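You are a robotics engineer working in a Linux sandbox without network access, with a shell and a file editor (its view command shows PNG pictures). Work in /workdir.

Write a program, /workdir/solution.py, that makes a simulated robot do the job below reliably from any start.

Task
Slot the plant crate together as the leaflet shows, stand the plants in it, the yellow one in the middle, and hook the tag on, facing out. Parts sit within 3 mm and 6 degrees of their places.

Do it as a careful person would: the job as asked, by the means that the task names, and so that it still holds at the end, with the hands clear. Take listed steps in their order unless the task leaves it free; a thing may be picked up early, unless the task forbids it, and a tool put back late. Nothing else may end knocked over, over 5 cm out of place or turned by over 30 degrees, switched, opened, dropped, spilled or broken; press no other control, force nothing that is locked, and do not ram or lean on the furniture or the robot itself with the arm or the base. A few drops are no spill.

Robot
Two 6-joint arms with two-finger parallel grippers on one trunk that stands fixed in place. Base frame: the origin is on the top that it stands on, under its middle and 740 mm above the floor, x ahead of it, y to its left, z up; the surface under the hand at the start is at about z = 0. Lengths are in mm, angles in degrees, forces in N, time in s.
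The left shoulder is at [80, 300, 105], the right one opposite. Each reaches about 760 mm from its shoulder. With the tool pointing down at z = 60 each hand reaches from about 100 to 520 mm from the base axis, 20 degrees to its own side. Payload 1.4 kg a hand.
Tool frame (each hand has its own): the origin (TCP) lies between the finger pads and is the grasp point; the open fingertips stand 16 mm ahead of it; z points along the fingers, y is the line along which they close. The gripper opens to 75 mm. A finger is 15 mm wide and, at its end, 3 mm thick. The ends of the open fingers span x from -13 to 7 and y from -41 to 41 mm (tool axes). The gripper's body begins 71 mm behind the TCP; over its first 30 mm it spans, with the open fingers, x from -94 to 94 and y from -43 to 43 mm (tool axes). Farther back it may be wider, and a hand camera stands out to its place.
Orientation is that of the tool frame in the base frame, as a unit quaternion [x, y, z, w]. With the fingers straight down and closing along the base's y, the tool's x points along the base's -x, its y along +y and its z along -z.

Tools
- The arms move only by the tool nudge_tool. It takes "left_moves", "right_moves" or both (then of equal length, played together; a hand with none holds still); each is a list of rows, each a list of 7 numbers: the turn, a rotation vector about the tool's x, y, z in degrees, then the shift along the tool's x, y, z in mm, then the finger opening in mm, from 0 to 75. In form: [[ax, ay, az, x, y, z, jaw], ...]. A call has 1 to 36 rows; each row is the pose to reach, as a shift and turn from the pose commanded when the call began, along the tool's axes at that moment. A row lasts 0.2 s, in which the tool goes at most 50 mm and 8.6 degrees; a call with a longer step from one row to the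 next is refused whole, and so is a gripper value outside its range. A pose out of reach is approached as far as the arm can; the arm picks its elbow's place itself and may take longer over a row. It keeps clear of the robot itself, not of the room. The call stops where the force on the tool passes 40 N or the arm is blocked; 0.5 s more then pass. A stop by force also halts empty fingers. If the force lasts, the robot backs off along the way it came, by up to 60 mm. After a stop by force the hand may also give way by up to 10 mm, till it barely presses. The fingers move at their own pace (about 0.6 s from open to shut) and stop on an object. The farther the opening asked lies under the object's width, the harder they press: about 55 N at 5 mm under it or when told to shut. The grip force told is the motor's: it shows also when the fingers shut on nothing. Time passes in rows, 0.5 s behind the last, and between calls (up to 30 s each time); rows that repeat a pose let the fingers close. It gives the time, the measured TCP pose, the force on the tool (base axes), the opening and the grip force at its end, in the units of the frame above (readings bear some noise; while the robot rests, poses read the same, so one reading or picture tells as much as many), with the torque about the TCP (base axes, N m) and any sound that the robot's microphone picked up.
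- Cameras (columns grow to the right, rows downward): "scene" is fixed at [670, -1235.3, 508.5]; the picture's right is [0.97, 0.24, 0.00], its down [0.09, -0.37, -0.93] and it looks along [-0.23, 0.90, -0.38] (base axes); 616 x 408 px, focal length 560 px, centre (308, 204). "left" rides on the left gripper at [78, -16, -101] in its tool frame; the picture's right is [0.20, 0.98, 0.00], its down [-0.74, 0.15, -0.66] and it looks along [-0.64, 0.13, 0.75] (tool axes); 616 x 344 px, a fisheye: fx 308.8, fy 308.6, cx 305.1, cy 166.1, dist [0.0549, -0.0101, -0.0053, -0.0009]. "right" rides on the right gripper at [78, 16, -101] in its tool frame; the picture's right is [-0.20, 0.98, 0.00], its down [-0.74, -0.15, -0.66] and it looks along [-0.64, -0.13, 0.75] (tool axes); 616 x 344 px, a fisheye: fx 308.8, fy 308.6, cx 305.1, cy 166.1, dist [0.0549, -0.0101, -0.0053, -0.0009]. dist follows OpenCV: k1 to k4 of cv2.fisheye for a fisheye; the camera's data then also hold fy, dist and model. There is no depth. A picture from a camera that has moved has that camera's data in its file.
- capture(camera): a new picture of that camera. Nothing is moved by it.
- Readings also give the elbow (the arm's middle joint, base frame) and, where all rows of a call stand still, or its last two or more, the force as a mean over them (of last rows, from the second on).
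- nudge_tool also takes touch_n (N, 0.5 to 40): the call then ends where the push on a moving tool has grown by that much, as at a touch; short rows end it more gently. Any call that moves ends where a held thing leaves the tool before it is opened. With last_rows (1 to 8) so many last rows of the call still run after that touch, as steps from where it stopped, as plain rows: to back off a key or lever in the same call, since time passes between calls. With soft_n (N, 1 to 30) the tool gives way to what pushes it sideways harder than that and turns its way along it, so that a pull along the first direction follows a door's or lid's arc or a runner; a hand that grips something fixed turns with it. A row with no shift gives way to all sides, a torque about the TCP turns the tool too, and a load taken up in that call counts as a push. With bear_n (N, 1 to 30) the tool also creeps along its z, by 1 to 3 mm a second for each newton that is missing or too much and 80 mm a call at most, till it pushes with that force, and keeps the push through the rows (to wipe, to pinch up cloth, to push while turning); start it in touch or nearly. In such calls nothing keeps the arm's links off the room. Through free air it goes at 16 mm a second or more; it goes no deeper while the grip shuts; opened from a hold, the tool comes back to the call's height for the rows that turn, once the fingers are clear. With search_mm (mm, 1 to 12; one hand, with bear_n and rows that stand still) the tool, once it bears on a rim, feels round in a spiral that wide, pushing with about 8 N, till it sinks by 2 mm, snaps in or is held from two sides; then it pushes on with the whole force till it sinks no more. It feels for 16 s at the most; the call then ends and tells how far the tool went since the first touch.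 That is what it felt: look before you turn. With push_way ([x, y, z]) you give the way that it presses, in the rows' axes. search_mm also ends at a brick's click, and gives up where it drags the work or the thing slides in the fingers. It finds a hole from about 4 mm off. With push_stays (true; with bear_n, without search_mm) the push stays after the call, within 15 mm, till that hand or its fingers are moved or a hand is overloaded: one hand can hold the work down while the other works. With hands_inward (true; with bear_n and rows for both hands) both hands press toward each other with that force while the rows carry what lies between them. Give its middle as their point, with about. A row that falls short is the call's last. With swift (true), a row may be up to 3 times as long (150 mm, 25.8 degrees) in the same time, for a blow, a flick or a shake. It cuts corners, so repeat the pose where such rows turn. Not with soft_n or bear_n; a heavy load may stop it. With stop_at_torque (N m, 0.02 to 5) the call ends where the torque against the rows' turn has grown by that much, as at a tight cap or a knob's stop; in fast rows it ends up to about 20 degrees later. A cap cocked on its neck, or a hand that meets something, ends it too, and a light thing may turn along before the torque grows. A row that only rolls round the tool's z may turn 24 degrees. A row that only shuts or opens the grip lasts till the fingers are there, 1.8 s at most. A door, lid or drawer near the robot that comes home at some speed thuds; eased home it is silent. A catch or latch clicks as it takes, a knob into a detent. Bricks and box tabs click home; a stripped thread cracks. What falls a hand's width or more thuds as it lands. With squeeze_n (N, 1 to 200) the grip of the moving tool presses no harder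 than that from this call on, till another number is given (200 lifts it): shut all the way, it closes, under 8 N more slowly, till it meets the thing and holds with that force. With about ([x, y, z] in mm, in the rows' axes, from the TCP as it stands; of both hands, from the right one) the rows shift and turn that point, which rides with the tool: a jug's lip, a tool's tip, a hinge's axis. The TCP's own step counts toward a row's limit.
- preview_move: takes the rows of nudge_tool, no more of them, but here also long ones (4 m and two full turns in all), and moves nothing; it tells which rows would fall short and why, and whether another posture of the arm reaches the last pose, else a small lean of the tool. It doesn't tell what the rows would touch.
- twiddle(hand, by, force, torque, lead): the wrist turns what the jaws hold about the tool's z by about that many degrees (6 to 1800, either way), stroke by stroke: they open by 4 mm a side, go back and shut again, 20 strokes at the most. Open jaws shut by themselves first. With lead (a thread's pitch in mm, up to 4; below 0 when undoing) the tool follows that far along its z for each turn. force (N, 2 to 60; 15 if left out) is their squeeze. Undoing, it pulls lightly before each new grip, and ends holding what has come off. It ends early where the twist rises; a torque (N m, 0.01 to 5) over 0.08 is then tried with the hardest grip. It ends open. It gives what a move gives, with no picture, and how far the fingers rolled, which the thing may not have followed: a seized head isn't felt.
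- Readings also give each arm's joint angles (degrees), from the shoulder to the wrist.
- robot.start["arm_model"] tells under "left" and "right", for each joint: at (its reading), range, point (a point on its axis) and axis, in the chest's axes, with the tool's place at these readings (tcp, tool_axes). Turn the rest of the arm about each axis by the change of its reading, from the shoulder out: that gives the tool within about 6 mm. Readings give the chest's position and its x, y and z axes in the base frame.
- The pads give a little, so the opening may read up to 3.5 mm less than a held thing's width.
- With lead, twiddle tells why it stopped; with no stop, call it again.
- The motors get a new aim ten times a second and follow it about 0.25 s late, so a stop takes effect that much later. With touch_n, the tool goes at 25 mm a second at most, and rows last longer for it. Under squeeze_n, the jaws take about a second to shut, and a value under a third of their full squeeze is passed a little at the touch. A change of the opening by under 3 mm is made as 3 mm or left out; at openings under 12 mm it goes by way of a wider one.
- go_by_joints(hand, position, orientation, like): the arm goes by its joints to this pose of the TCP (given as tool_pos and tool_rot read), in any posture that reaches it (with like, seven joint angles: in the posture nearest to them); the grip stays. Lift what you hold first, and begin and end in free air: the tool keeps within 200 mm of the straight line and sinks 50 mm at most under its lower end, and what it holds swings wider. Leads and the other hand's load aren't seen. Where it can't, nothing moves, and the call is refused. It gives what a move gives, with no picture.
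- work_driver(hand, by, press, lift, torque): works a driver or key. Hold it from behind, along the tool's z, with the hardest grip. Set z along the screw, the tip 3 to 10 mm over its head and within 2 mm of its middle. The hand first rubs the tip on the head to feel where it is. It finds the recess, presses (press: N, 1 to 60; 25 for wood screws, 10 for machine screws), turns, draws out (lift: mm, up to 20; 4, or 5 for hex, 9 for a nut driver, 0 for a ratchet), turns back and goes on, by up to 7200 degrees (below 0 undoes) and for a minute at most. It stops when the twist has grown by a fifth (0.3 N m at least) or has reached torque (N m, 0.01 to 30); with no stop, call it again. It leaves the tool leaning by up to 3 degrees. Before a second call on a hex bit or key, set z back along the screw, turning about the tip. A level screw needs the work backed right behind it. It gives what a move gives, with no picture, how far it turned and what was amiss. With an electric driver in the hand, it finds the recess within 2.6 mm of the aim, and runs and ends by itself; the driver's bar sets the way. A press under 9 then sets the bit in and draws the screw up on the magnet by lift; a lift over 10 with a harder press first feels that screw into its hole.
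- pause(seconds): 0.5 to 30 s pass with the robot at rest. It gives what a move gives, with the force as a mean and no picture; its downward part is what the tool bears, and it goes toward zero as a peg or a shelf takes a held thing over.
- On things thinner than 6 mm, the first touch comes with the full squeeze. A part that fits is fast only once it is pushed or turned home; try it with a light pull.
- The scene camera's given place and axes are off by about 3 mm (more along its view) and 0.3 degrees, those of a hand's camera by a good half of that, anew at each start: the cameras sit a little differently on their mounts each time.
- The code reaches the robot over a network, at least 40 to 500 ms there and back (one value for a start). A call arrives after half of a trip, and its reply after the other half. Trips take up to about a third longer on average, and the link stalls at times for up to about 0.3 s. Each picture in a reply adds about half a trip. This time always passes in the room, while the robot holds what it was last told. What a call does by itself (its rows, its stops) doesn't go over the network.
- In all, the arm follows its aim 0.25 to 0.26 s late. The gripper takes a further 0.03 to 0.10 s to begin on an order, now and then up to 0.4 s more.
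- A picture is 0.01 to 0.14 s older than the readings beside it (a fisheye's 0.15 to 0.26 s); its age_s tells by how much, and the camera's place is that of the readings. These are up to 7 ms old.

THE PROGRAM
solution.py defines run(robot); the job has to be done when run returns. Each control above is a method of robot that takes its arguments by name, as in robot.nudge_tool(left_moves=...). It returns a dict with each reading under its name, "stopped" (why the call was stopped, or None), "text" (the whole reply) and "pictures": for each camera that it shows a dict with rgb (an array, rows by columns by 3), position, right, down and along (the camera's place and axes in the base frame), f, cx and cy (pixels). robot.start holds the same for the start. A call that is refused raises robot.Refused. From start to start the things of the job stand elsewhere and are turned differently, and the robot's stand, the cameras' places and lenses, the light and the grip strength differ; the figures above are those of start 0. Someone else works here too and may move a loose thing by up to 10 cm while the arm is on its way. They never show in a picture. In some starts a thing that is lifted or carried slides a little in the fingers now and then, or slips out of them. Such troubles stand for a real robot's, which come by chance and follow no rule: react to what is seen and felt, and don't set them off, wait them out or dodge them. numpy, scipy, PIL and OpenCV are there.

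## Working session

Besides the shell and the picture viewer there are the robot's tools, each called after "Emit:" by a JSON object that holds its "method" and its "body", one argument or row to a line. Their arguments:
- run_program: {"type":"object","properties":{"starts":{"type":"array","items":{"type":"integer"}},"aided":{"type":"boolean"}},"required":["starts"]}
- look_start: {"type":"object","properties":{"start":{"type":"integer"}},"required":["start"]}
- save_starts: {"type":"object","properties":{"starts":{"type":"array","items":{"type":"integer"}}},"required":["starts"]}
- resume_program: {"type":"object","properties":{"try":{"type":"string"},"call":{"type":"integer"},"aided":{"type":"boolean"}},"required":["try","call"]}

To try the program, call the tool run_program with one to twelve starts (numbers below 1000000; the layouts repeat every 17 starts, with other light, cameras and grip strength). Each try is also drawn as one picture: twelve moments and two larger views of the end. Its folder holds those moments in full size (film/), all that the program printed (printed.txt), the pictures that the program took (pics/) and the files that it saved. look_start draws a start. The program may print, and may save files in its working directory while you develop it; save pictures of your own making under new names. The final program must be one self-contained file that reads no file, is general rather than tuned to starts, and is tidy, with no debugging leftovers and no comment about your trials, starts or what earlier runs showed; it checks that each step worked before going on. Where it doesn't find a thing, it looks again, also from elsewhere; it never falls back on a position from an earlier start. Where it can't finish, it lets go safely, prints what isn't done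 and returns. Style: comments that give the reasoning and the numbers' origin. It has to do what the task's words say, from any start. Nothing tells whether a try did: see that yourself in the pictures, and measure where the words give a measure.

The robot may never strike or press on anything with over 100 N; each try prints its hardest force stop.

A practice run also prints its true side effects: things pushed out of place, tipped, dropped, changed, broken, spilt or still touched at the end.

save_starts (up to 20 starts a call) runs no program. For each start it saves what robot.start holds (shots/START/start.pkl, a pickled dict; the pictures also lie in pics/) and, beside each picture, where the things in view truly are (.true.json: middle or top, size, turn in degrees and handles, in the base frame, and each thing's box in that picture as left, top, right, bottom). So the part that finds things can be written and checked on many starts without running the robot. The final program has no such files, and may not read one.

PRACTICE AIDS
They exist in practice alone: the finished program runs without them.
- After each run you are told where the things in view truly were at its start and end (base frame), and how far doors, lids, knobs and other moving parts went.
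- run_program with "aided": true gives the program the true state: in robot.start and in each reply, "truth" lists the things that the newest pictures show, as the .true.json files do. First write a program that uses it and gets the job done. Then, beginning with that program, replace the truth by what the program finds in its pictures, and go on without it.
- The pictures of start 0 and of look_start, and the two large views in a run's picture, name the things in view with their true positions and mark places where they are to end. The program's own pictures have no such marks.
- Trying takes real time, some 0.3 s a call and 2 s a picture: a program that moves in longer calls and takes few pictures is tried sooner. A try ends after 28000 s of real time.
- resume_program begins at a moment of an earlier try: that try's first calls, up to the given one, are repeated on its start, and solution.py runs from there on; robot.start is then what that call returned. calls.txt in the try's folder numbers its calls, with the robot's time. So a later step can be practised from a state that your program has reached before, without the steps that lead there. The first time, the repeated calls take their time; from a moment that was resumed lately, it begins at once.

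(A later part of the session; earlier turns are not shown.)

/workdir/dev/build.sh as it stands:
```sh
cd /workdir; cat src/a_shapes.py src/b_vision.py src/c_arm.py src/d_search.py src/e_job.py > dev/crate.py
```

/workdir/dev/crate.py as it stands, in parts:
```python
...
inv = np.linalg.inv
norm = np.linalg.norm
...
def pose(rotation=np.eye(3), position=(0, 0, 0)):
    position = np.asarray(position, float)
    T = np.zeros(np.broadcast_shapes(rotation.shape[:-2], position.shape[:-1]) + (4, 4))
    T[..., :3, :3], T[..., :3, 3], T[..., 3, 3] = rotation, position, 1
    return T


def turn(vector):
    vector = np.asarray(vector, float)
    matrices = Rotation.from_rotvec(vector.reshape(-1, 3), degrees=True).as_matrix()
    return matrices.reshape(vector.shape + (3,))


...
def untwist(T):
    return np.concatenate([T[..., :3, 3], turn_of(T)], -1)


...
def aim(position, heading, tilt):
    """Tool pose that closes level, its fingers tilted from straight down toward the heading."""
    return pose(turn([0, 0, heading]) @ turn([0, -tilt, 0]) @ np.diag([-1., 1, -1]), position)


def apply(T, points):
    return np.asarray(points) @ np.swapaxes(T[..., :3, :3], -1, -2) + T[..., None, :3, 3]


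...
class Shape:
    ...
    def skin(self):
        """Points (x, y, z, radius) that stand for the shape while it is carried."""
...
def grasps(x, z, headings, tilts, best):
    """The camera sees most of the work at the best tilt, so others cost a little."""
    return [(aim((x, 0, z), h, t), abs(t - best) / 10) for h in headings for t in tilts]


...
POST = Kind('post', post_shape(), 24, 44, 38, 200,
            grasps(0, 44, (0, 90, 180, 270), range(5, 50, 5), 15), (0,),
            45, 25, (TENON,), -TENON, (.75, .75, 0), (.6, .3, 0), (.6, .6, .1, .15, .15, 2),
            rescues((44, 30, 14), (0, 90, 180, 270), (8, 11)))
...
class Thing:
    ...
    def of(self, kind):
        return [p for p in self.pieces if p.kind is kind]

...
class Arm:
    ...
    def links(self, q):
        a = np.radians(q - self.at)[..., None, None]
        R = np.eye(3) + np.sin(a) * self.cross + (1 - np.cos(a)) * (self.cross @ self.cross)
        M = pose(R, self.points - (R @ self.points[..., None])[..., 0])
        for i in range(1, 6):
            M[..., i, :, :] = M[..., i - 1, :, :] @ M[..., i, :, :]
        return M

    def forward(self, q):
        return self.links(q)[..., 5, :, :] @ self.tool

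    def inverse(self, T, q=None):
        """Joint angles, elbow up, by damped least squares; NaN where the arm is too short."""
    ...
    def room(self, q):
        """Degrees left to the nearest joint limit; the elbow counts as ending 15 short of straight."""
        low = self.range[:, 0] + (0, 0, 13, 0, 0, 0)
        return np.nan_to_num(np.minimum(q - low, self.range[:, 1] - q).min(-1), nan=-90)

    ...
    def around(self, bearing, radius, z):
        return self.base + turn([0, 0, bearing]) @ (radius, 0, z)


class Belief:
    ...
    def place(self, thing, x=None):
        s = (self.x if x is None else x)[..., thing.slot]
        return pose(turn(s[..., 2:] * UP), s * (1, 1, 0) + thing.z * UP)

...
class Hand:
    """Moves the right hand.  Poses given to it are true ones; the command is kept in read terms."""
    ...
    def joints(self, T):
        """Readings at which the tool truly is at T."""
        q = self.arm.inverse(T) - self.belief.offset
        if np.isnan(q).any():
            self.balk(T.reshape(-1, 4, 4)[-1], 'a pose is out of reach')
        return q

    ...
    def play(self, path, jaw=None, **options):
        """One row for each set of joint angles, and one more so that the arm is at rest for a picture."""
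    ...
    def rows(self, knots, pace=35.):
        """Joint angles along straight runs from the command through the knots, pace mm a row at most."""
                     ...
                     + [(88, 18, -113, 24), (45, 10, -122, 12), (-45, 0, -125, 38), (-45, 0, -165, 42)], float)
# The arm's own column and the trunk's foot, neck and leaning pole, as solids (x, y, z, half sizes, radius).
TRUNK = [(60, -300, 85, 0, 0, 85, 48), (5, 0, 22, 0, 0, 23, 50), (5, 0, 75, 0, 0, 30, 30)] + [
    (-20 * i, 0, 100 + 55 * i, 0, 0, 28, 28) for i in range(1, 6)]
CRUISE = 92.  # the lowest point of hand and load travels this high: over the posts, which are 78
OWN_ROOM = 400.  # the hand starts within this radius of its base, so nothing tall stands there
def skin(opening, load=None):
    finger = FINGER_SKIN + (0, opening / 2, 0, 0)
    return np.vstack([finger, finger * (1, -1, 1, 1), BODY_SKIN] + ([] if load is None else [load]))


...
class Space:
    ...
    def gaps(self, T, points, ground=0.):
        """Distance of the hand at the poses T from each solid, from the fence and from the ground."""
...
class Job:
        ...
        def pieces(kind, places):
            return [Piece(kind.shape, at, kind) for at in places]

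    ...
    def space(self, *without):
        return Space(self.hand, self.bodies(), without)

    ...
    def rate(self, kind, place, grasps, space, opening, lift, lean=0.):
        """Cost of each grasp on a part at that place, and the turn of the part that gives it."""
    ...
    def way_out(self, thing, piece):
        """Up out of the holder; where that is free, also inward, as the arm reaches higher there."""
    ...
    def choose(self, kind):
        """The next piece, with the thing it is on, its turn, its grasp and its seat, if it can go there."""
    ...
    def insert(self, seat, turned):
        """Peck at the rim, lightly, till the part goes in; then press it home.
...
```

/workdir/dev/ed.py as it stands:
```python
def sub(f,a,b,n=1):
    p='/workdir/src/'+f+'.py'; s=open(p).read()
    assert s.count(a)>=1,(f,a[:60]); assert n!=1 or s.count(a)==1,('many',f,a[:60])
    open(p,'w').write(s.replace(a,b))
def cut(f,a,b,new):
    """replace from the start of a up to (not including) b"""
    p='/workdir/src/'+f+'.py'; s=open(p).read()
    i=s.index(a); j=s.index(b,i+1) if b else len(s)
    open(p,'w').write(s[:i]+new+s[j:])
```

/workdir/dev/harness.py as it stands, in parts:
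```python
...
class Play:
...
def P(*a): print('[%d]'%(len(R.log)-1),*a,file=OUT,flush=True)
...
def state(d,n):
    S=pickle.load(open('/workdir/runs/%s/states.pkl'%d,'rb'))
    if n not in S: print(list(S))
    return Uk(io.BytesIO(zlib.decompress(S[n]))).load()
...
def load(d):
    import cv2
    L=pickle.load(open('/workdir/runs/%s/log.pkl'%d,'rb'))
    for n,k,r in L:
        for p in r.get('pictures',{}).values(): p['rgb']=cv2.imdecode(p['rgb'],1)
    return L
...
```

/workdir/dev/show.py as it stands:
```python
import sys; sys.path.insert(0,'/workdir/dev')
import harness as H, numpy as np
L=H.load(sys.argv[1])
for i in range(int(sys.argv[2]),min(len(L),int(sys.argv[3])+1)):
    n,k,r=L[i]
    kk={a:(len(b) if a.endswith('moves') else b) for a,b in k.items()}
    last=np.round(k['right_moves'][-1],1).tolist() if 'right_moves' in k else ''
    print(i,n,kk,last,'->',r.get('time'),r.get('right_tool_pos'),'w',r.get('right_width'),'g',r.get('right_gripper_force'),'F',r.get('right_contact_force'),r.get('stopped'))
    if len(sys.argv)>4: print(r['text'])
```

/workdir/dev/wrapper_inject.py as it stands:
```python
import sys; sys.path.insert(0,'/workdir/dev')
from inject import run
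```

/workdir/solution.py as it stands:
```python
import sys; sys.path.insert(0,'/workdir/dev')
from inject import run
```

```bash
cd /workdir && cut -c1-170 runs/029_start46/detail.txt | head -70; python dev/show.py 029_start46 10 45 | cut -c1-260
```

```text
[0] TAKE post timber board [ -26. -110.] heading 180 tilt 15 t 0 cpu 1
[2]   see timber board n650 0.93 d3 [224.6 -70.1 -51.2] off [ 0.1 -0.4  0.6 -2.3  2.1  2. ] 
[5]   see timber board n539 0.95 d0 [224.4 -70.  -51.2] off [ 0.1 -0.4  0.7 -2.3  2.1  1.9] 
[10]   held n58 0.87 d0 [-0.6 -0.   0.7  0.  -0.  -0. ] mount [ 0.2 -0.   0.3] w 23.2 
[10]  miss [ 0.8  0.4 -0.6  0.1  0.  -0.3] w 23.2
[10] slip at 65
[10] INJECTED slip
[11] SAY Trying again: a part has slipped
[14]   see timber board n858 0.96 d1 [226.1 -70.7 -51.1] off [ 0.1 -0.4  0.5 -2.1  2.   1.7] 
[14]   refit post n142 0.37 d29 [ -26. -110.   20.    0.    0.   90.] FAIL False
[14] SAY Trying again: the loose part is not where it was
[14] FIND loose part
[16]   see loose part n27 0.59 d33 [ 123.3 -115.7    0. ] off [ 0.1 -0.4  0.5 -2.1  2.   1.7] FAIL False
[22]   see loose part n145 0.97 d2 [ 129.2 -173.4   -0.1] off [ 0.2  0.2  0.3 -1.9  2.2  1.7] 
[22] TAKE post loose part [0. 0.] heading 19 tilt 90 t 109.8 cpu 73
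[24]   see loose part n120 0.75 d1 [ 129.9 -171.2   -0.3] off [ 0.1  0.5 -0.4 -1.8  2.3  1.5] 
[25] SAY Trying again: a row fell short
[29]   see loose part n59 0.91 d1 [ 129.8 -170.9   -0.3] off [ 0.1  0.8 -0.2 -1.8  2.2  1.7] 
[29] TAKE post loose part [0. 0.] heading 16 tilt 80 t 125.6 cpu 81
[31]   see loose part n61 0.85 d1 [ 129.6 -170.5   -0.4] off [ 0.1  0.8 -0.6 -1.8  2.   1.6] 
[32] SAY Trying again: a row fell short
[35]   see loose part n79 0.92 d1 [ 129.3 -170.5   -0.4] off [ 0.1  1.2 -0.5 -1.6  2.2  1.9] 
[35] TAKE post loose part [0. 0.] heading 19 tilt 90 t 138.8 cpu 86
[37]   see loose part n73 0.78 d0 [ 129.  -170.3   -0.5] off [ 0.1  1.6 -0.9 -1.7  2.   1.7] 
[38] SAY Trying again: a row fell short
[41]   see loose part n67 0.89 d1 [ 128.9 -170.3   -0.5] off [ 0.1  2.1 -0.7 -1.7  2.1  2. ] 
[41] TAKE post loose part [0. 0.] heading 16 tilt 80 t 154.8 cpu 93
[43]   see loose part n64 0.84 d2 [ 128.5 -169.9   -0.7] off [ 0.1  2.1 -1.1 -1.6  1.6  1.7] 
[44] SAY Trying again: a row fell short
[47]   see loose part n57 0.87 d1 [ 128.3 -169.7   -0.7] off [ 0.   2.6 -0.9 -1.8  1.9  2.1] 
[47] TAKE post loose part [0. 0.] heading 21 tilt 100 t 167.4 cpu 98
[49]   see loose part n57 0.90 d1 [ 127.9 -169.8   -0.6] off [ 0.   2.4 -0.7 -2.2  1.8  1.7] 
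[50] SAY Trying again: a row fell short
[54]   see loose part n38 0.70 d0 [ 127.9 -169.8   -0.6] off [ 0.   2.4 -0.7 -2.2  1.8  1.7] FAIL None
[54] SAY Trying again: the loose part is not where it was
[54] FIND loose part
[56]   see loose part n56 0.89 d0 [ 128.6 -169.4   -0.1] off [ 0.   2.6 -0.8 -1.9  1.9  1.7] 
[58]   see loose part n74 0.84 d0 [ 128.9 -170.2   -0.1] off [ 0.   2.8 -1.  -1.7  2.   1.6] 
[58] TAKE post loose part [0. 0.] heading 24 tilt 110 t 187.8 cpu 106
[60]   see loose part n90 0.95 d0 [ 128.8 -171.1    0.1] off [-0.   2.7 -0.9 -1.8  2.1  1.4] 
[62] SAY Trying again: a row fell short
[67]   see loose part n74 0.90 d0 [ 129.1 -171.3    0.1] off [ 0.   3.1 -1.1 -1.6  2.2  1.4] 
[67] TAKE post loose part [0. 0.] heading 16 tilt 80 t 205.9 cpu 110
[69]   see loose part n66 0.73 d1 [ 128.5 -171.4   -0.2] off [ 0.   3.3 -1.1 -1.4  1.6  1.5] 
[70] SAY Trying again: a row fell short
[73]   see loose part n76 0.90 d1 [ 128.4 -171.9   -0.2] off [ 0.1  3.7 -1.3 -1.4  2.1  1.7] 
[73] TAKE post loose part [0. 0.] heading 21 tilt 100 t 220.8 cpu 115
[74] SAY Trying again: a row fell short
[76]   see loose part n55 0.87 d0 [ 128.5 -172.    -0.2] off [ 0.   3.7 -1.3 -1.5  2.2  1.8] 
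[76] TAKE post loose part [0. 0.] heading 21 tilt 100 t 227.1 cpu 119
[78]   see loose part n48 0.81 d1 [ 128.5 -171.4   -0.4] off [ 0.1  3.8 -1.6 -1.4  2.3  1.7] 
[79] SAY Trying again: a row fell short
[82]   see loose part n34 0.72 d0 [ 128.5 -171.4   -0.4] off [ 0.1  3.8 -1.6 -1.4  2.3  1.7] FAIL None
[82] SAY Trying again: the loose part is not where it was
[82] FIND loose part
[84]   see loose part n33 0.82 d0 [ 128.5 -171.4   -0.4] off [ 0.1  3.8 -1.6 -1.4  2.3  1.7] FAIL None
[85] SAY Trying again: a row fell short
[85] SAY Stopped: too many attempts at one part
[86] end t 247.7 cpu 122
10 capture {'camera': 'right'}  -> None None w None g None F None None
11 nudge_tool {'right_moves': 5} [4.1, -2.5, -1.3, -15.9, 2.7, -57.0, 0.0] -> 62.6 [115.8, -123.5, 147.1] w 0.0 g 39.6 F [1.0, -0.8, -1.8] the held thing left the tool
12 nudge_tool {'right_moves': 3} [0.0, -0.0, -0.0, 0.0, 0.0, 0.0, 0.0] -> 64.0 [115.7, -123.5, 147.1] w 0.0 g 39.2 F [1.2, 0.1, -1.5] None
13 nudge_tool {'right_moves': 10} [7.2, 13.5, 57.4, 24.3, 28.2, 4.7, 75.0] -> 66.8 [108.4, -155.8, 137.5] w 74.5 g 0.1 F [-0.2, -0.9, -0.1] None
14 capture {'camera': 'right'}  -> None None w None g None F None None
15 nudge_tool {'right_moves': 2} [0.1, 0.0, 0.2, -3.1, -0.4, 1.1, 75.0] -> 70.0 [108.4, -154.7, 136.0] w 74.5 g 0.2 F [0.0, -0.9, -0.6] None
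16 capture {'camera': 'right'}  -> None None w None g None F None None
17 nudge_tool {'right_moves': 5} [1.4, -0.9, 25.7, 47.3, -50.3, -4.5, 75.0] -> 74.7 [144.3, -212.8, 136.4] w 74.5 g 0.1 F [-2.5, 0.5, -1.8] None
18 capture {'camera': 'right'}  -> None None w None g None F None None
19 nudge_tool {'right_moves': 8} [-2.8, 1.7, -51.5, 42.3, 94.7, 0.9, 75.0] -> 77.5 [47.1, -182.8, 135.5] w 74.5 g 0.0 F [2.2, -0.7, -1.3] None
20 capture {'camera': 'right'}  -> None None w None g None F None None
21 nudge_tool {'right_moves': 6} [1.9, -1.2, 34.6, 36.0, -57.6, -4.0, 75.0] -> 109.8 [108.8, -206.2, 137.2] w 74.5 g 0.2 F [-1.5, 0.4, 1.4] None
22 capture {'camera': 'right'}  -> None None w None g None F None None
23 nudge_tool {'right_moves': 8} [-9.5, -10.7, 41.9, 1.4, 20.5, 13.7, 44.0] -> 115.4 [88.8, -200.3, 124.0] w 43.7 g 0.1 F [0.8, 0.2, 0.3] None
24 capture {'camera': 'right'}  -> None None w None g None F None None
25 nudge_tool {'right_moves': 4} [0.1, 0.3, 0.4, 6.6, -11.7, 46.0, 44.0] -> 119.9 [89.2, -197.9, 100.8] w 43.7 g 0.1 F [-1.2, 2.8, 3.8] None
26 nudge_tool {'right_moves': 2} [-0.0, 0.0, -0.0, -0.0, 0.0, 0.0, 44.0] -> 121.1 [88.7, -198.0, 100.6] w 43.7 g 0.1 F [0.7, 1.4, 0.9] None
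27 nudge_tool {'right_moves': 7} [-0.2, -0.1, 0.0, 1.8, 2.0, -44.8, 44.0] -> 123.2 [86.6, -210.9, 142.3] w 43.7 g 0.1 F [-1.9, 0.9, -0.7] None
28 nudge_tool {'right_moves': 7} [9.4, 10.4, -41.4, -19.1, -10.7, 12.4, 75.0] -> 125.6 [106.8, -210.4, 130.4] w 74.5 g 0.0 F [-1.9, 0.0, -3.8] None
29 capture {'camera': 'right'}  -> None None w None g None F None None
30 nudge_tool {'right_moves': 8} [-5.0, -19.7, 41.6, -3.8, 17.2, -6.9, 44.0] -> 133.0 [93.7, -199.7, 139.4] w 43.7 g 0.1 F [-0.6, 0.8, 2.0] None
31 capture {'camera': 'right'}  -> None None w None g None F None None
32 nudge_tool {'right_moves': 5} [0.5, 0.2, 0.3, 19.5, -17.9, 61.3, 44.0] -> 135.0 [94.1, -199.0, 107.1] w 43.7 g 0.1 F [3.9, -1.4, 3.2] None
33 nudge_tool {'right_moves': 3} [0.0, -0.0, -0.0, -8.6, 8.0, -27.9, 44.0] -> 136.4 [94.1, -198.4, 134.8] w 43.7 g 0.2 F [-0.3, -1.2, -2.3] None
34 nudge_tool {'right_moves': 8} [5.6, 19.5, -42.2, -8.0, -16.7, 4.6, 75.0] -> 138.8 [109.4, -209.7, 128.8] w 74.5 g 0.0 F [-0.2, -1.7, -1.3] None
35 capture {'camera': 'right'}  -> None None w None g None F None None
36 nudge_tool {'right_moves': 8} [-11.8, -15.3, 41.1, -1.9, 24.0, -9.9, 44.0] -> 146.0 [88.4, -198.0, 141.2] w 43.7 g 0.1 F [-3.5, 2.4, 1.1] None
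37 capture {'camera': 'right'}  -> None None w None g None F None None
38 nudge_tool {'right_moves': 5} [4.1, 3.4, 0.6, 14.4, -24.6, 64.6, 44.0] -> 150.6 [89.8, -196.8, 103.9] w 43.7 g 0.0 F [1.1, -0.7, 1.2] None
39 nudge_tool {'right_moves': 4} [-11.6, -10.3, -1.0, -4.2, 8.5, -16.1, 44.0] -> 152.2 [91.3, -193.0, 121.3] w 43.7 g 0.1 F [-0.4, 2.0, 1.6] None
40 nudge_tool {'right_moves': 9} [17.3, 26.6, -40.5, -13.8, -16.4, -14.6, 75.0] -> 154.8 [106.9, -210.0, 128.8] w 74.5 g 0.0 F [0.9, -2.6, -1.5] None
41 capture {'camera': 'right'}  -> None None w None g None F None None
42 nudge_tool {'right_moves': 8} [-4.9, -19.9, 42.3, -5.4, 17.8, -6.4, 44.0] -> 161.7 [91.2, -198.7, 138.4] w 43.7 g 0.0 F [-0.2, 1.2, 1.4] None
43 capture {'camera': 'right'}  -> None None w None g None F None None
44 nudge_tool {'right_moves': 5} [0.7, -0.0, 0.4, 20.1, -18.7, 64.0, 44.0] -> 163.6 [93.4, -197.6, 107.5] w 43.7 g 0.1 F [0.3, -1.3, 2.4] None
45 nudge_tool {'right_moves': 3} [-3.7, -3.4, 0.3, -8.6, 8.2, -27.4, 44.0] -> 165.0 [93.9, -197.4, 135.0] w 43.7 g 0.0 F [1.0, 0.6, -1.7] None
```

```bash
cd /workdir && python dev/show.py 029_start46 25 25 x | tail -8 | cut -c1-400; python dev/show.py 029_start46 32 32 x | tail -8| cut -c1-400; python dev/ov.py 029_start46 o.png 1 2 14 20 22 24
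```

```text
right_width: 43.7
right_gripper_force: 0.1
right_joint angles: [44.9, -45.7, 0.0, 138.6, 74.0, 78.4, 24.9]
right_elbow: [-60.0, -418.9, 289.0]
right hand out of reach, approached as far as the arm can: row 2 (row 2: the arm would meet the robot's body; short by 9.0 mm and 0.0 degrees)
right joints allow a turn about the tool's z of: [0.0, -30.0]
chest position: [0.1, -0.1, 105.0]
chest axes: [[1.0, 0.0, 0.0], [0.0, 1.0, 0.0], [0.0, 0.0, 1.0]]
right_width: 43.7
right_gripper_force: 0.1
right_joint angles: [51.3, -54.7, 0.0, 139.1, 72.8, 85.4, 32.0]
right_elbow: [-62.2, -453.0, 258.1]
right hand out of reach, approached as far as the arm can: row 3 (row 3: the arm would meet the robot's body; short by 17.0 mm and 0.0 degrees)
right joints allow a turn about the tool's z of: [0.0, -30.0]
chest position: [0.1, -0.1, 105.0]
chest axes: [[1.0, 0.0, 0.0], [0.0, 1.0, 0.0], [0.0, 0.0, 1.0]]
```

View /workdir/v/o.png

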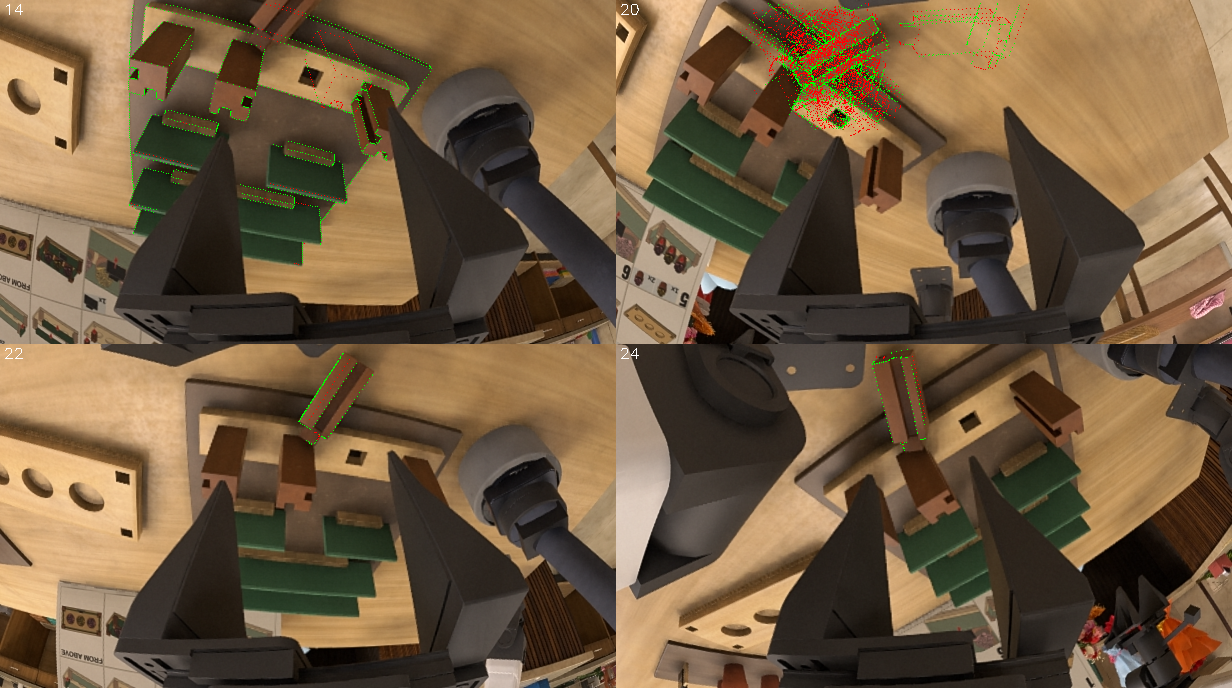

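```bash
cd /workdir && cat > /tmp/t.py <<'E'
import sys; sys.path.insert(0,'/workdir/dev')
import harness as H, crate as C, numpy as np
L=H.load('029_start46'); H.R=H.Play(L); J=H.state('029_start46','end')
sp=J.space()
for i,(n,k,r) in enumerate(L):
    if 'meet the robot' in r.get('text',''):
        q=np.array(r['right_joint angles'])[C.JOINTS]; T=J.arm.forward(q)
        pts=C.skin(44); P=C.apply(T,pts[:,:3]); d=np.hypot(*(P[:,:2]-(60,-300)).T)-pts[:,3]; j=d.argmin()
        print(i,q,'gap',sp.gaps(T,pts)[:8].round(0),'nearest',pts[j],P[j].round(0),d[j].round(0), r['text'].split('(row')[1][:70].split(';')[1])
print(J.arm.points,J.arm.range)
p=J.spares[0]; T=J.belief.place(p)@p.pieces[0].at; print(T)
E
python /tmp/t.py; grep -l "meet the robot" runs/0[12]*/printed.txt runs/0[12]*/detail.txt 2>/dev/null | head
```

```text
25 [ 44.9 -45.7 138.6  74.   78.4  24.9] gap [  9. 146. 157. 164. 175. 199. 223. 254.] nearest [  45.   10. -122.   12.] [  42. -241.  214.] 50.0  short by 9.0 mm and 0.0 degre
32 [ 51.3 -54.7 139.1  72.8  85.4  32. ] gap [  3. 150. 160. 165. 176. 198. 227. 258.] nearest [ -45.    0. -165.   42.] [ 106. -244.  272.] 30.0  short by 17.0 mm and 0.0 degr
38 [ 43.8 -48.3 138.8  73.7  77.3  24. ] gap [  8. 146. 157. 164. 175. 199. 226. 257.] nearest [  45.   10. -122.   12.] [  40. -245.  214.] 47.0  short by 15.0 mm and 1.0 degr
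44 [ 54.  -54.7 139.   72.6  87.   34. ] gap [  4. 149. 158. 163. 174. 196. 226. 255.] nearest [ -45.    0. -165.   42.] [ 103. -242.  273.] 31.0  short by 3.0 mm and 0.0 degre
50 [ 36.8 -37.5 141.   70.9  72.4  15.7] gap [  8. 142. 157. 168. 184. 211. 233. 265.] nearest [  88.   18. -113.   24.] [  21. -246.  195.] 43.0  short by 5.0 mm and 2.0 degre
62 [ 36.4 -21.4 136.6  72.   71.5  11. ] gap [ 17. 141. 156. 169. 187. 210. 232. 264.] nearest [  88.   18. -113.   24.] [  52. -235.  207.] 42.0  short by 5.0 mm and 0.0 degre
70 [ 50.  -58.2 139.1  72.6  84.4  31. ] gap [  2. 152. 160. 167. 177. 198. 230. 261.] nearest [ -45.    0. -165.   42.] [ 101. -253.  275.] 20.0  short by 6.0 mm and 0.0 degre
74 [ 34.2 -46.2 134.   81.7  68.5  -2.1] gap [ 13. 165. 168. 179. 192. 208. 238. 274.] nearest [  45.   10. -122.   12.] [  51. -279.  230.] 11.0  short by 2.0 mm and 3.0 degre
79 [ 41.  -40.  137.2  77.1  73.9  18.9] gap [ 10. 147. 158. 165. 176. 200. 225. 253.] nearest [  45.   10. -122.   12.] [  51. -243.  223.] 46.0  short by 11.0 mm and 0.0 degr
85 [ 50.3 -38.1 128.1  82.6  87.   -3.6] gap [ 34. 190. 193. 182. 192. 207. 231. 249.] nearest [  88.   18. -113.   24.] [  42. -302.  230.] -6.0  short by 8.0 mm and 5.0 degre
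[[  60.1 -300.1   64.1]
 [  80.1 -299.9  105. ]
 [ 195.3 -299.2  342.6]
 [ 446.8 -297.5  361.6]
 [ 484.3 -297.2  286.6]
 [ 443.9 -297.3  252.3]] [[-148.  173.]
 [ -88.  118.]
 [   2.  175.]
 [ -88.   88.]
 [   2.  178.]
 [-118.  118.]]
[[  -0.3    0.1   -0.9  128.5]
 [   0.9    0.3   -0.3 -171.4]
 [   0.3   -1.    -0.2   26.7]
 [   0.     0.     0.     1. ]]
```

```bash
cd /workdir && cat > dev/selfcol.py <<'E'
import sys; sys.path.insert(0,'/workdir/dev')
import crate as C, numpy as np, pickle
def run(robot):
    hand=C.Hand(robot,1); arm=hand.arm; rng=np.random.default_rng(1); out=[]
    T0=C.aim(arm.around(0,250,180),0,13)
    hand.play(hand.rows([hand.joints(T0)]))
    T0=arm.forward(hand.command)
    while len(out)<700:
        b=rng.uniform(-30,30); r=rng.uniform(50,220); z=rng.uniform(15,170)
        T=C.pose(C.turn([*rng.uniform(-40,40,2),0]),arm.around(b,r,z))@C.aim((0,0,0),b+rng.uniform(-130,130),0)
        q=arm.inverse(T)
        if arm.room(q)<3 or abs(q[0])>70: continue
        path=np.linspace(hand.command,q,7)[1:]
        s=C.untwist(C.inv(T0)@arm.forward(path))
        try: rep=robot.preview_move(right_moves=np.c_[s[:,3:],s[:,:3],np.full(6,44)].tolist())
        except robot.Refused as e: print(e); continue
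        out.append((q,rep['text']))
    pickle.dump((robot.start['arm_model'],arm,out),open('selfcol.pkl','wb'))
    print(out[0][1]); print([t for q,t in out if 'body' in t][0])
E
printf "import sys; sys.path.insert(0,'/workdir/dev')\nfrom selfcol import run\n" > solution.py
```

```text
(no output)
```

Emit:
{"method": "resume_program", "body": {
  "try": "028_start46",
  "call": 38
}}

```text
start 46: the program ran to its end; ended at 209 s after 701 calls; force stops 0; side effects: none; picture: runs/030_start46/film.png
truly, at the start (base frame, mm): crate floor middle [384.0, -322.0, 10.0], turned -62.0 degrees; grooved corner post middle [81.0, -77.0, 44.0], turned -51.0 degrees; grooved corner post middle [114.0, -118.0, 44.0], turned 39.0 degrees; grooved corner post middle [146.0, -158.0, 44.0], turned 39.0 degrees; grooved corner post middle [179.0, -199.0, 44.0], turned -51.0 degrees; long slat middle [310.0, 6.0, 33.0], turned -51.0 degrees; long slat middle [263.0, -32.0, 33.0], turned -51.0 degrees; end slat middle [164.0, -36.0, 33.0], turned -51.0 degrees; end slat middle [237.0, -127.0, 33.0], turned -51.0 degrees; pink dwarf dianthus middle [608.0, -453.0, 54.0], turned 52.0 degrees; yellow dwarf dianthus middle [714.0, -511.0, 54.0], turned 122.0 degrees; pink dwarf dianthus middle [709.0, -405.0, 54.0], turned -168.0 degrees; chalk tag middle [599.0, -560.0, 34.0], turned -38.0 degrees; crate timber board middle [216.0, -69.0, 10.0], turned -51.0 degrees; plant crate leaflet middle [584.0, -16.0, 133.0], turned -44.0 degrees; crate plant board middle [661.0, -482.0, 24.0], turned -38.0 degrees
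truly, at the end (base frame, mm): crate floor middle [384.0, -322.0, 10.0], turned -62.0 degrees; grooved corner post middle [81.0, -77.0, 44.0], turned -51.0 degrees; grooved corner post middle [114.0, -118.0, 44.0], turned 39.0 degrees; grooved corner post middle [146.0, -158.0, 44.0], turned 39.0 degrees; grooved corner post middle [179.0, -199.0, 44.0], turned -51.0 degrees; long slat middle [310.0, 6.0, 33.0], turned -51.0 degrees; long slat middle [263.0, -32.0, 33.0], turned -51.0 degrees; end slat middle [164.0, -36.0, 33.0], turned -51.0 degrees; end slat middle [237.0, -127.0, 33.0], turned -51.0 degrees; pink dwarf dianthus middle [608.0, -453.0, 54.0], turned 52.0 degrees; yellow dwarf dianthus middle [714.0, -511.0, 54.0], turned 122.0 degrees; pink dwarf dianthus middle [709.0, -405.0, 54.0], turned -168.0 degrees; chalk tag middle [599.0, -560.0, 34.0], turned -38.0 degrees; crate timber board middle [216.0, -69.0, 10.0], turned -51.0 degrees; plant crate leaflet middle [584.0, -16.0, 133.0], turned -44.0 degrees; crate plant board middle [661.0, -482.0, 24.0], turned -38.0 degrees
every row is in reach
right hand would fall short: row 5, 6 (row 5: the arm would meet the robot's body; short by 36.0 mm and 2.0 degrees; no clear posture reaches the last pose from here)
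```

```bash
cd /workdir && cat > /tmp/t.py <<'E'
import sys; sys.path.insert(0,'/workdir/dev')
import crate as C, numpy as np, pickle, collections
np.set_printoptions(precision=1,suppress=True,linewidth=200)
_,arm,out=pickle.load(open('runs/030_start46/selfcol.pkl','rb'))
print(collections.Counter('body' if 'body' in t else t[:40] for q,t in out))
q=np.array([q for q,t in out]); bad=np.array(['body' in t for q,t in out])
T=arm.forward(q); pts=C.skin(44); P=C.apply(T,pts[:,:3]); M=arm.links(q)
sh=C.apply(M[:,0],arm.points[1:2])[:,0]; el=C.apply(M[:,1],arm.points[2:3])[:,0]
def seg(a,b):
    d=(b-a)[:,None]; t=np.clip(((P-a[:,None])*d).sum(-1)/(d*d).sum(-1),0,1)
    return (np.linalg.norm(P-a[:,None]-t[...,None]*d,axis=-1)-pts[:,3])
up=seg(sh,el).min(1); col=seg(np.tile([60,-300,0.],(len(q),1)),np.tile([60,-300,120.],(len(q),1))).min(1)
d=np.abs(P-(60,-300,85))-(0,0,85); side=np.hypot(d[...,0],d[...,1])-48
old=(np.hypot(np.maximum(side,0),np.maximum(d[...,2],0))+np.minimum(np.maximum(side,d[...,2]),0)-pts[:,3]).min(1)
import matplotlib; matplotlib.use('Agg'); import matplotlib.pyplot as plt
f,a=plt.subplots(1,2,figsize=(12,5))
a[0].scatter(up,col,c=np.where(bad,'r','g'),s=6); a[0].set_xlabel('upper arm'); a[0].set_ylabel('column'); a[0].grid()
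a[1].scatter(old,q[:,2],c=np.where(bad,'r','g'),s=6); a[1].set_xlabel('old gap'); a[1].set_ylabel('elbow'); a[1].grid()
plt.savefig('v/sc.png')
E
python /tmp/t.py
```

```text
Counter({'every row is in reach': 472, 'body': 228})Traceback (most recent call last):
  File "/tmp/t.py", line 15, in <module>
    import matplotlib; matplotlib.use('Agg'); import matplotlib.pyplot as plt
    ^^^^^^^^^^^^^^^^^
ModuleNotFoundError: No module named 'matplotlib'
```

```bash
cd /workdir && sed -i '/^import matplotlib/,$d' /tmp/t.py && cat >> /tmp/t.py <<'E'
def table(x,y,xs,ys):
    print('     ',' '.join('%7d'%a for a in xs[:-1]))
    for y0,y1 in zip(ys,ys[1:]):
        print('%5d'%y0,' '.join('%3d/%-3d'%(bad[m].sum(),m.sum()) if m.any() else '   .   ' for m in [(x>=a)&(x<b)&(y>=y0)&(y<y1) for a,b in zip(xs,xs[1:])]))
table(up,col,np.r_[-99,0:90:10,999],np.r_[-99,0:110:10,999])
table(old,q[:,2],np.r_[-99,-20:50:10,999],np.r_[90:176:10])
E
python /tmp/t.py
```

```text
Counter({'every row is in reach': 472, 'body': 228})
          -99       0      10      20      30      40      50      60      70      80
  -99   2/2      .      1/1      .       .       .       .       .       .       .   
    0   7/7     5/5     1/1      .       .       .       .       .       .       .   
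   10   4/4     7/7     5/5      .       .       .       .       .       .       .   
   20   2/2     7/7    13/13   12/12     .      1/1      .       .       .       .   
   30   3/3     6/6    12/12   20/20    7/8     1/1      .       .       .       .   
   40   5/5     5/5     5/5    10/10   16/18    2/3      .       .       .       .   
   50    .      3/3     5/5     3/3     6/11   13/18    3/8     1/2      .       .   
   60    .       .      2/2     3/5     3/7     4/11    6/20    0/2      .       .   
   70    .       .      1/1     2/2     0/1     0/3     8/18    5/21    0/3      .   
   80    .       .       .      0/1     0/4     0/5     0/7     1/16    0/15    0/5  
   90    .       .       .       .      0/1     0/3     0/1     0/3     0/15    0/26 
  100    .       .       .       .       .      0/2     0/8     0/9     0/16    0/254
          -99     -20     -10       0      10      20      30      40
   90    .       .       .       .       .       .       .      0/1  
  100    .       .       .       .       .       .       .      0/17 
  110    .       .       .       .       .       .      0/1     0/76 
  120    .       .       .      0/2     0/14    1/8     0/18    0/99 
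  130   9/9     9/11   13/22   17/31    8/24    3/16    0/17    0/64 
  140  45/45   25/27   21/21    6/11    6/11    7/12    1/20    0/39 
  150  18/18    9/9     9/9     6/9     1/5     2/6     0/3     0/7  
  160   9/9     2/2      .      0/3      .      0/1     0/1     0/1  
```

```bash
cd /workdir && sed -i '/^def table/,$d' /tmp/t.py && cat >> /tmp/t.py <<'E'
def gap(R,H,P=P,r=pts[:,3]):
    d=np.abs(P-(60,-300,H/2))-(0,0,H/2); side=np.hypot(d[...,0],d[...,1])-R
    return (np.hypot(np.maximum(side,0),np.maximum(d[...,2],0))+np.minimum(np.maximum(side,d[...,2]),0)-r)
res=[]
for R in range(40,75,3):
  for H in range(130,260,10):
    g=gap(R,H).min(1); res.append((((g>5)&bad).sum()*2+((g<5)&~bad).sum(),R,H,((g>5)&bad).sum(),((g<5)&~bad).sum()))
for r in sorted(res)[:6]: print(r)
g=gap(48,170); m=np.flatnonzero((g.min(1)>5)&bad)
for i in m[:40]:
    j=g[i].argmin(); print(q[i],pts[j],P[i,j]-(60,-300,0),g[i,j].round(),up[i].round(),col[i].round())
E
python /tmp/t.py
```

```text
Counter({'every row is in reach': 472, 'body': 228})
(np.int64(80), 73, 140, np.int64(15), np.int64(50))
(np.int64(81), 70, 140, np.int64(19), np.int64(43))
(np.int64(86), 70, 150, np.int64(16), np.int64(54))
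(np.int64(87), 70, 130, np.int64(24), np.int64(39))
(np.int64(87), 73, 130, np.int64(20), np.int64(47))
(np.int64(89), 73, 150, np.int64(12), np.int64(65))
[-64.1 -32.4 153.1  58.   69.3  20.4] [  88.   18. -113.   24.] [ 72.   29.5 150.3] 6.0 49.0 60.0
[-17.5 -32.5 135.1  76.4  87.8 -10. ] [  88.   18. -113.   24.] [ -1.3  -2.8 202.9] 9.0 11.0 59.0
[-65.4 -36.7 146.7  70.   68.   56.6] [-10. -28. -86.  15.] [ 68.  -47.2 145.7] 20.0 61.0 70.0
[-43.8 -24.8 144.9  67.3  90.8  75.7] [  4. -47. -46.   1.] [ 73.2 -24.4  87.9] 28.0 60.0 76.0
[-10.3   3.4 136.7  81.9  66.3 -86.4] [ 5. 23. 15.  1.] [50.6 20.6 43.9] 6.0 46.0 54.0
[ 41.8  -7.9 132.   78.5  96.9  -1.4] [  88.   18. -113.   24.] [ 30.8  38.4 210.8] 17.0 20.0 75.0
[-13.9 -42.9 141.6  70.   86.2 -49.4] [  4.  47. -60.   1.] [ 59.9 -13.5 130.6] 12.0 45.0 61.0
[-17.4  -2.3 129.6  84.2  80.2  32.1] [  5. -23.  15.   1.] [71.5 16.6 81.6] 24.0 57.0 72.0
[ 35.5 -35.8 133.1  83.4 109.3 -15.1] [  4.  47. -60.   1.] [ 47.4  28.5 163. ] 6.0 31.0 62.0
[-23.4  -6.2 141.   77.  106.3  98.2] [  5. -23.  15.   1.] [ 50.9 -23.4  22.5] 7.0 53.0 55.0
[ 35.2 -24.5 136.3  77.8  93.5 -18.1] [  88.   18. -113.   24.] [ 23.9 -16.3 207.7] 14.0 19.0 64.0
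[ 36.8  -5.2 140.5  70.   88.9 -47.1] [ 5. 23. 15.  1.] [55.5 20.6 26.3] 10.0 49.0 58.0
[ 23.4 -15.3 130.8  80.6 100.6  -1.6] [  88.   18. -113.   24.] [ 29.9  17.4 221.1] 27.0 21.0 78.0
[ -2.  -24.  142.5  74.3 112.6  88. ] [  4. -47. -46.   1.] [64.  -5.8 95. ] 15.0 44.0 63.0
[  6.4 -57.2 146.1  70.8 103.8 102.1] [-45. -28. -86.  15.] [ 70.4  -6.8 159.3] 8.0 56.0 66.0
[ 28.1 -30.2 152.2  54.4 122.5  50.6] [  88.   18. -113.   24.] [29.  91.2 70.5] 24.0 66.0 72.0
[ -9.3  -7.5 134.4  82.3  80.4 -18.8] [  5. -23.  15.   1.] [ 55.2 -16.   60.4] 9.0 14.0 57.0
[-15.9 -24.  145.3  73.   81.3  78.9] [-45. -40. -60.   1.] [ 70.1 -12.3 105.2] 22.0 50.0 70.0
[ -5.  -43.2 149.3  65.5  94.9  96.4] [ -45.    0. -125.   38.] [107.3 -14.  173.3] 22.0 56.0 72.0
[-32.5 -13.7 144.5  65.7  78.9  36.4] [  4. -47. -46.   1.] [ 61.1 -22.4  79.9] 16.0 49.0 64.0
[ -9.1 -24.6 138.6  77.   83.3  -3.7] [  88.   18. -113.   24.] [  6.3  14.8 202. ] 8.0 6.0 60.0
[-40.2 -35.6 144.2  69.8  59.5 -81.1] [  4.  47. -60.   1.] [ 65.4 -29.7 111. ] 23.0 52.0 71.0
[ -3.6 -36.6 140.8  75.7 116.6  96.9] [  4. -47. -60.   1.] [ 74.4  -4.6 122.1] 26.0 54.0 74.0
[ -1.3 -50.9 153.1  63.7  83.7  72.7] [ -45.    0. -125.   38.] [ 95.7   1.3 166.9] 10.0 46.0 61.0
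[  4.  -42.5 155.4  57.7  87.2  80. ] [ -45.    0. -165.   42.] [103.    6.3 185.3] 15.0 54.0 74.0
[ -2.7 -46.2 148.7  64.2  96.   99.4] [ -45.    0. -125.   38.] [107.7 -10.4 181.3] 23.0 62.0 77.0
[ 15.  -44.3 153.5  66.3 106.7 100.6] [ -45.    0. -165.   42.] [ 89.7  22.5 195.2] 9.0 40.0 58.0
[  17.3  -39.7  150.4   63.7   68.3 -113.8] [ -45.    0. -165.   42.] [103.4  33.6 203.4] 27.0 61.0 77.0
[ 39.7 -36.8 150.6  68.6 115.1 -47.9] [-10.  28. -86.  15.] [ 72.2   7.9 130.6] 10.0 47.0 58.0
[ 42.9 -26.6 142.3  72.5  93.1 -81.6] [  4.  47. -46.   1.] [ 81.9  11.9 106.5] 34.0 64.0 82.0
[ 41.7  -7.6 134.1  77.4  92.4 -35.9] [ 5. 23. 15.  1.] [60.9 30.4 57.8] 19.0 54.0 67.0
[-64.1 -31.8 139.7  81.7  63.4 -11.9] [  4. -40. -30.   1.] [ 40.8 -44.7 102.8] 11.0 2.0 59.0
[ 27.6 -32.3 134.6  81.8 129.6  11. ] [  88.   18. -113.   24.] [ -3.8  -3.2 201.7] 8.0 7.0 58.0
[-23.6   7.7 138.4  79.6  83.1  71.6] [ -6. -23.  15.   1.] [55.8 30.5 46.1] 15.0 60.0 63.0
[ 40.6 -19.7 149.8  64.2  93.1 -66. ] [  4.  47. -46.   1.] [57.4  8.  70.2] 9.0 48.0 57.0
[ 18.8 -54.  147.4  68.8 104.5  93.3] [ -45.    0. -125.   38.] [ 88.3  17.9 197.5] 12.0 55.0 69.0
[-14.9  20.9 134.   71.6  68.5 -20.4] [  88.   18. -113.   24.] [ 80.8 -29.3 157. ] 14.0 19.0 67.0
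[ 35.8 -39.9 132.1  79.4  94.4   3.7] [  88.   18. -113.   24.] [-23.   10.9 211.3] 17.0 25.0 71.0
[  1.6 -12.5 139.1  77.5  74.3 -97.7] [ 5. 23. 15.  1.] [73.3  1.3 31.7] 24.0 58.0 72.0
[-64.2   0.3 144.   66.1  78.6  35. ] [  4. -34. -15.   1.] [ 48.4 -32.1  43. ] 9.0 50.0 57.0
```

```bash
cd /workdir && cat > /tmp/t2.py <<'E'
import sys; sys.path.insert(0,'/workdir/dev')
import harness as H, crate as C, numpy as np, pickle
old=list(C.TRUNK); new=[(60,-300,75,0,0,75,64),(60,-300,175,0,0,25,45)]+old[1:]
def show(J,kind):
    o=[]
    for tr in old,new:
        C.TRUNK[:]=tr
        try:
            t,p,y,g,s=J.choose(kind); T=J.belief.place(t)@p.at@y@g
            o.append('%s q %s cost %.0f'%(p.at[:2,3].round(),J.arm.inverse(T).round(),J.space(p).cost(T[None],C.skin(kind.opening))[0]))
        except C.GiveUp as e: o.append(str(e))
    print(' | '.join(o))
for s in 41,42,43,44,45,46,47:
    d='028_start%d'%s; H.R=H.Play([('',{},{})])
    keys=list(pickle.load(open('runs/%s/states.pkl'%d,'rb')))
    for k in keys[0:8:2]: show(H.state(d,k),C.POST)
J=H.state('029_start46',22); show(J,C.POST)
C.TRUNK[:]=new
t=J.spares[0]; p=t.pieces[0]; grasps,extra=(np.array(c) for c in zip(*C.POST.rescues))
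for sp in J.space(p),J.space(p,*J.rack.of(C.POST)):
  cost,turns=J.rate(C.POST,J.belief.place(t)@p.at,grasps,sp,44,J.way_out(t,p))
  for i in np.argsort(cost+extra)[:5]:
    T=J.belief.place(t)@p.at@grasps[i]; print(cost[i].round(),extra[i],J.arm.inverse(T).round(),T[:3,2],T[:3,3])
E
python /tmp/t2.py
```

```text
[ -78. -110.] q [ 63. -21. 136.  56.  61. -71.] cost 0 | [ -78. -110.] q [ 63. -21. 136.  56.  61. -71.] cost 0
[ -26. -110.] q [ 57. -21. 134.  62.  70. -78.] cost 0 | [ -26. -110.] q [ 57. -21. 134.  62.  70. -78.] cost 0
[  26. -110.] q [ 45. -20. 134.  66. 105.  89.] cost 0 | [  26. -110.] q [ 45. -20. 134.  66. 105.  89.] cost 0
[  78. -110.] q [ 27. -19. 133.  61. 104.  71.] cost 0 | [  78. -110.] q [ 27. -19. 133.  61. 104.  71.] cost 0
[  26. -110.] q [ 50. -21. 134.  66. 105.  87.] cost 0 | [  26. -110.] q [ 50. -21. 134.  66. 105.  87.] cost 0
[ -26. -110.] q [ 65. -20. 134.  63.  75. -77.] cost 0 | [ -26. -110.] q [ 65. -20. 134.  63.  75. -77.] cost 0
[  79. -110.] q [ 34. -20. 133.  61. 104.  70.] cost 0 | [  79. -110.] q [ 34. -20. 133.  61. 104.  70.] cost 0
[ -78. -110.] q [ 81. -17. 132.  58.  77. -62.] cost 0 | [ -78. -110.] q [ 81. -17. 132.  58.  77. -62.] cost 0
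[  78. -110.] q [ 47. -25. 137.  67.  80. -83.] cost 0 | [  78. -110.] q [ 47. -25. 137.  67.  80. -83.] cost 0
[  26. -110.] q [ 59. -26. 137.  64.  76. -71.] cost 0 | [  26. -110.] q [ 59. -26. 137.  64.  76. -71.] cost 0
[ -78. -110.] q [ 86. -14. 130.  53.  80. -43.] cost 0 | [ -78. -110.] q [ 86. -14. 130.  53.  80. -43.] cost 0
[ -26. -110.] q [ 74. -22. 135.  54.  98.  33.] cost 0 | [ -26. -110.] q [ 74. -22. 135.  54.  98.  33.] cost 0
[  78. -110.] q [ 33. -23. 136.  66. 100.  84.] cost 0 | [ -78. -110.] q [ 78. -15. 131.  51.  75. -49.] cost 0
[ -26. -110.] q [ 69. -18. 133.  58.  77. -58.] cost 0 | [ -78. -110.] q [ 78. -15. 131.  51.  75. -49.] cost 0
[  26. -110.] q [ 54. -26. 138.  54.  94.  15.] cost 0 | [  26. -110.] q [ 50. -22. 135.  69. 100. 101.] cost 0
[ -78. -110.] q [ 78. -15. 131.  51.  75. -48.] cost 0 | [ -78. -110.] q [ 78. -15. 131.  51.  75. -48.] cost 0
[ -26. -110.] q [ 65. -21. 134.  60.  76. -65.] cost 0 | [ -26. -110.] q [ 65. -21. 134.  60.  76. -65.] cost 0
[  78. -110.] q [ 31. -22. 135.  65. 105.  80.] cost 0 | [  78. -110.] q [ 31. -22. 135.  65. 105.  80.] cost 0
[  26. -110.] q [ 48. -22. 135.  66.  75. -83.] cost 0 | [  26. -110.] q [ 48. -22. 135.  66.  75. -83.] cost 0
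[ -78. -110.] q [ 78. -15. 130.  56.  78. -53.] cost 0 | [ -78. -110.] q [ 78. -15. 130.  56.  78. -53.] cost 0
[ -26. -110.] q [ 72. -20. 134.  58.  77. -56.] cost 0 | [  78. -110.] q [ 28. -24. 137.  67.  95.  79.] cost 0
[  78. -110.] q [ 28. -24. 136.  66.  95.  79.] cost 0 | [  78. -110.] q [ 33. -24. 136.  67. 100.  84.] cost 0
[  26. -110.] q [ 54. -22. 135.  57.  93.  15.] cost 0 | [ -78. -110.] q [ 82. -13. 129.  53.  79. -46.] cost 0
[ -79. -110.] q [ 82. -12. 128.  53.  79. -46.] cost 0 | [ -79. -110.] q [ 82. -12. 128.  53.  79. -46.] cost 0
[  78. -110.] q [ 43. -11. 127.  63. 105.  88.] cost 0 | [  78. -110.] q [ 43. -11. 127.  63. 105.  88.] cost 0
[  26. -110.] q [ 56. -10. 127.  61.  75. -78.] cost 0 | [  26. -110.] q [ 56. -10. 127.  61.  75. -78.] cost 0
[ -26. -110.] q [ 68.  -7. 124.  57.  76. -66.] cost 0 | [ -26. -110.] q [ 68.  -7. 124.  57.  76. -66.] cost 0
[ -78. -110.] q [ 79.  -3. 120.  54.  78. -56.] cost 0 | [ -78. -110.] q [ 79.  -3. 120.  54.  78. -56.] cost 0
[0. 0.] q [ 48. -44. 154.  54.  81.  29.] cost 5 | [  78. -110.] q [ 33. -23. 136.  67. 100.  84.] cost 0
inf 82.0 [  11.   59.  130.   93.   41. -115.] [-0.8  0.6  0.1] [  94.2 -192.4   18.7]
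inf 80.0 [   3.   62.  133.   91.   39. -117.] [-0.6  0.7  0.2] [  93.2 -193.3   18.4]
inf 78.0 [  -4.   66.  136.   89.   38. -119.] [-0.5  0.8  0.2] [  92.1 -194.1   18. ]
inf 76.0 [-13.  70. 139.  85.  37. 240.] [-0.3  0.9  0.3] [  90.8 -194.6   17.8]
inf 74.0 [-24.  74. 142.  81.  38. 242.] [-0.2  0.9  0.3] [  89.5 -195.    17.6]
5.0 82.0 [ 37.  -2. 137.  62.  71.  10.] [-0.4  0.1 -0.9] [ 119.4 -178.6   31.8]
3.0 85.0 [ 37.  -2. 136.  63.  71.  10.] [-0.4  0.1 -0.9] [ 120.7 -178.9   34.5]
6.0 85.0 [ 38.  -5. 140.  62.  71.  11.] [-0.4  0.1 -0.9] [ 105.7 -184.    32. ]
11.0 82.0 [ 38.  -5. 140.  61.  71.  12.] [-0.4  0.1 -0.9] [ 104.4 -183.7   29.3]
60.0 85.0 [ 40.  -8. 143.  61.  70.  13.] [-0.4  0.1 -0.9] [  92.6 -188.4   29.8]
```

```bash
cd /workdir && python - <<'E'
import sys; sys.path.insert(0,'dev')
from ed import *
cut('c_arm',"# The arm's own column and","CRUISE = 92.","""# Solids (x, y, z, half sizes, radius): the arm's own column and shoulder, with the margin that the robot
# keeps from them, then the trunk's foot, neck and leaning pole.
TRUNK = [(60, -300, 75, 0, 0, 75, 64), (60, -300, 175, 0, 0, 25, 45), (5, 0, 22, 0, 0, 23, 50),
         (5, 0, 75, 0, 0, 30, 30)] + [(-20 * i, 0, 100 + 55 * i, 0, 0, 28, 28) for i in range(1, 6)]
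""")
E
sh dev/build.sh; grep -n -A6 "^# Solids" dev/crate.py; echo '{"try":"028_start46","call":38,"parts":4,"rise":[65]}' > dev/inject.json && cp dev/wrapper_inject.py solution.py
```

```text
896:# Solids (x, y, z, half sizes, radius): the arm's own column and shoulder, with the margin that the robot
897-# keeps from them, then the trunk's foot, neck and leaning pole.
898-TRUNK = [(60, -300, 75, 0, 0, 75, 64), (60, -300, 175, 0, 0, 25, 45), (5, 0, 22, 0, 0, 23, 50),
899-         (5, 0, 75, 0, 0, 30, 30)] + [(-20 * i, 0, 100 + 55 * i, 0, 0, 28, 28) for i in range(1, 6)]
900-CRUISE = 92.  # the lowest point of hand and load travels this high: over the posts, which are 78
901-OWN_ROOM = 400.  # the hand starts within this radius of its base, so nothing tall stands there
902-
```

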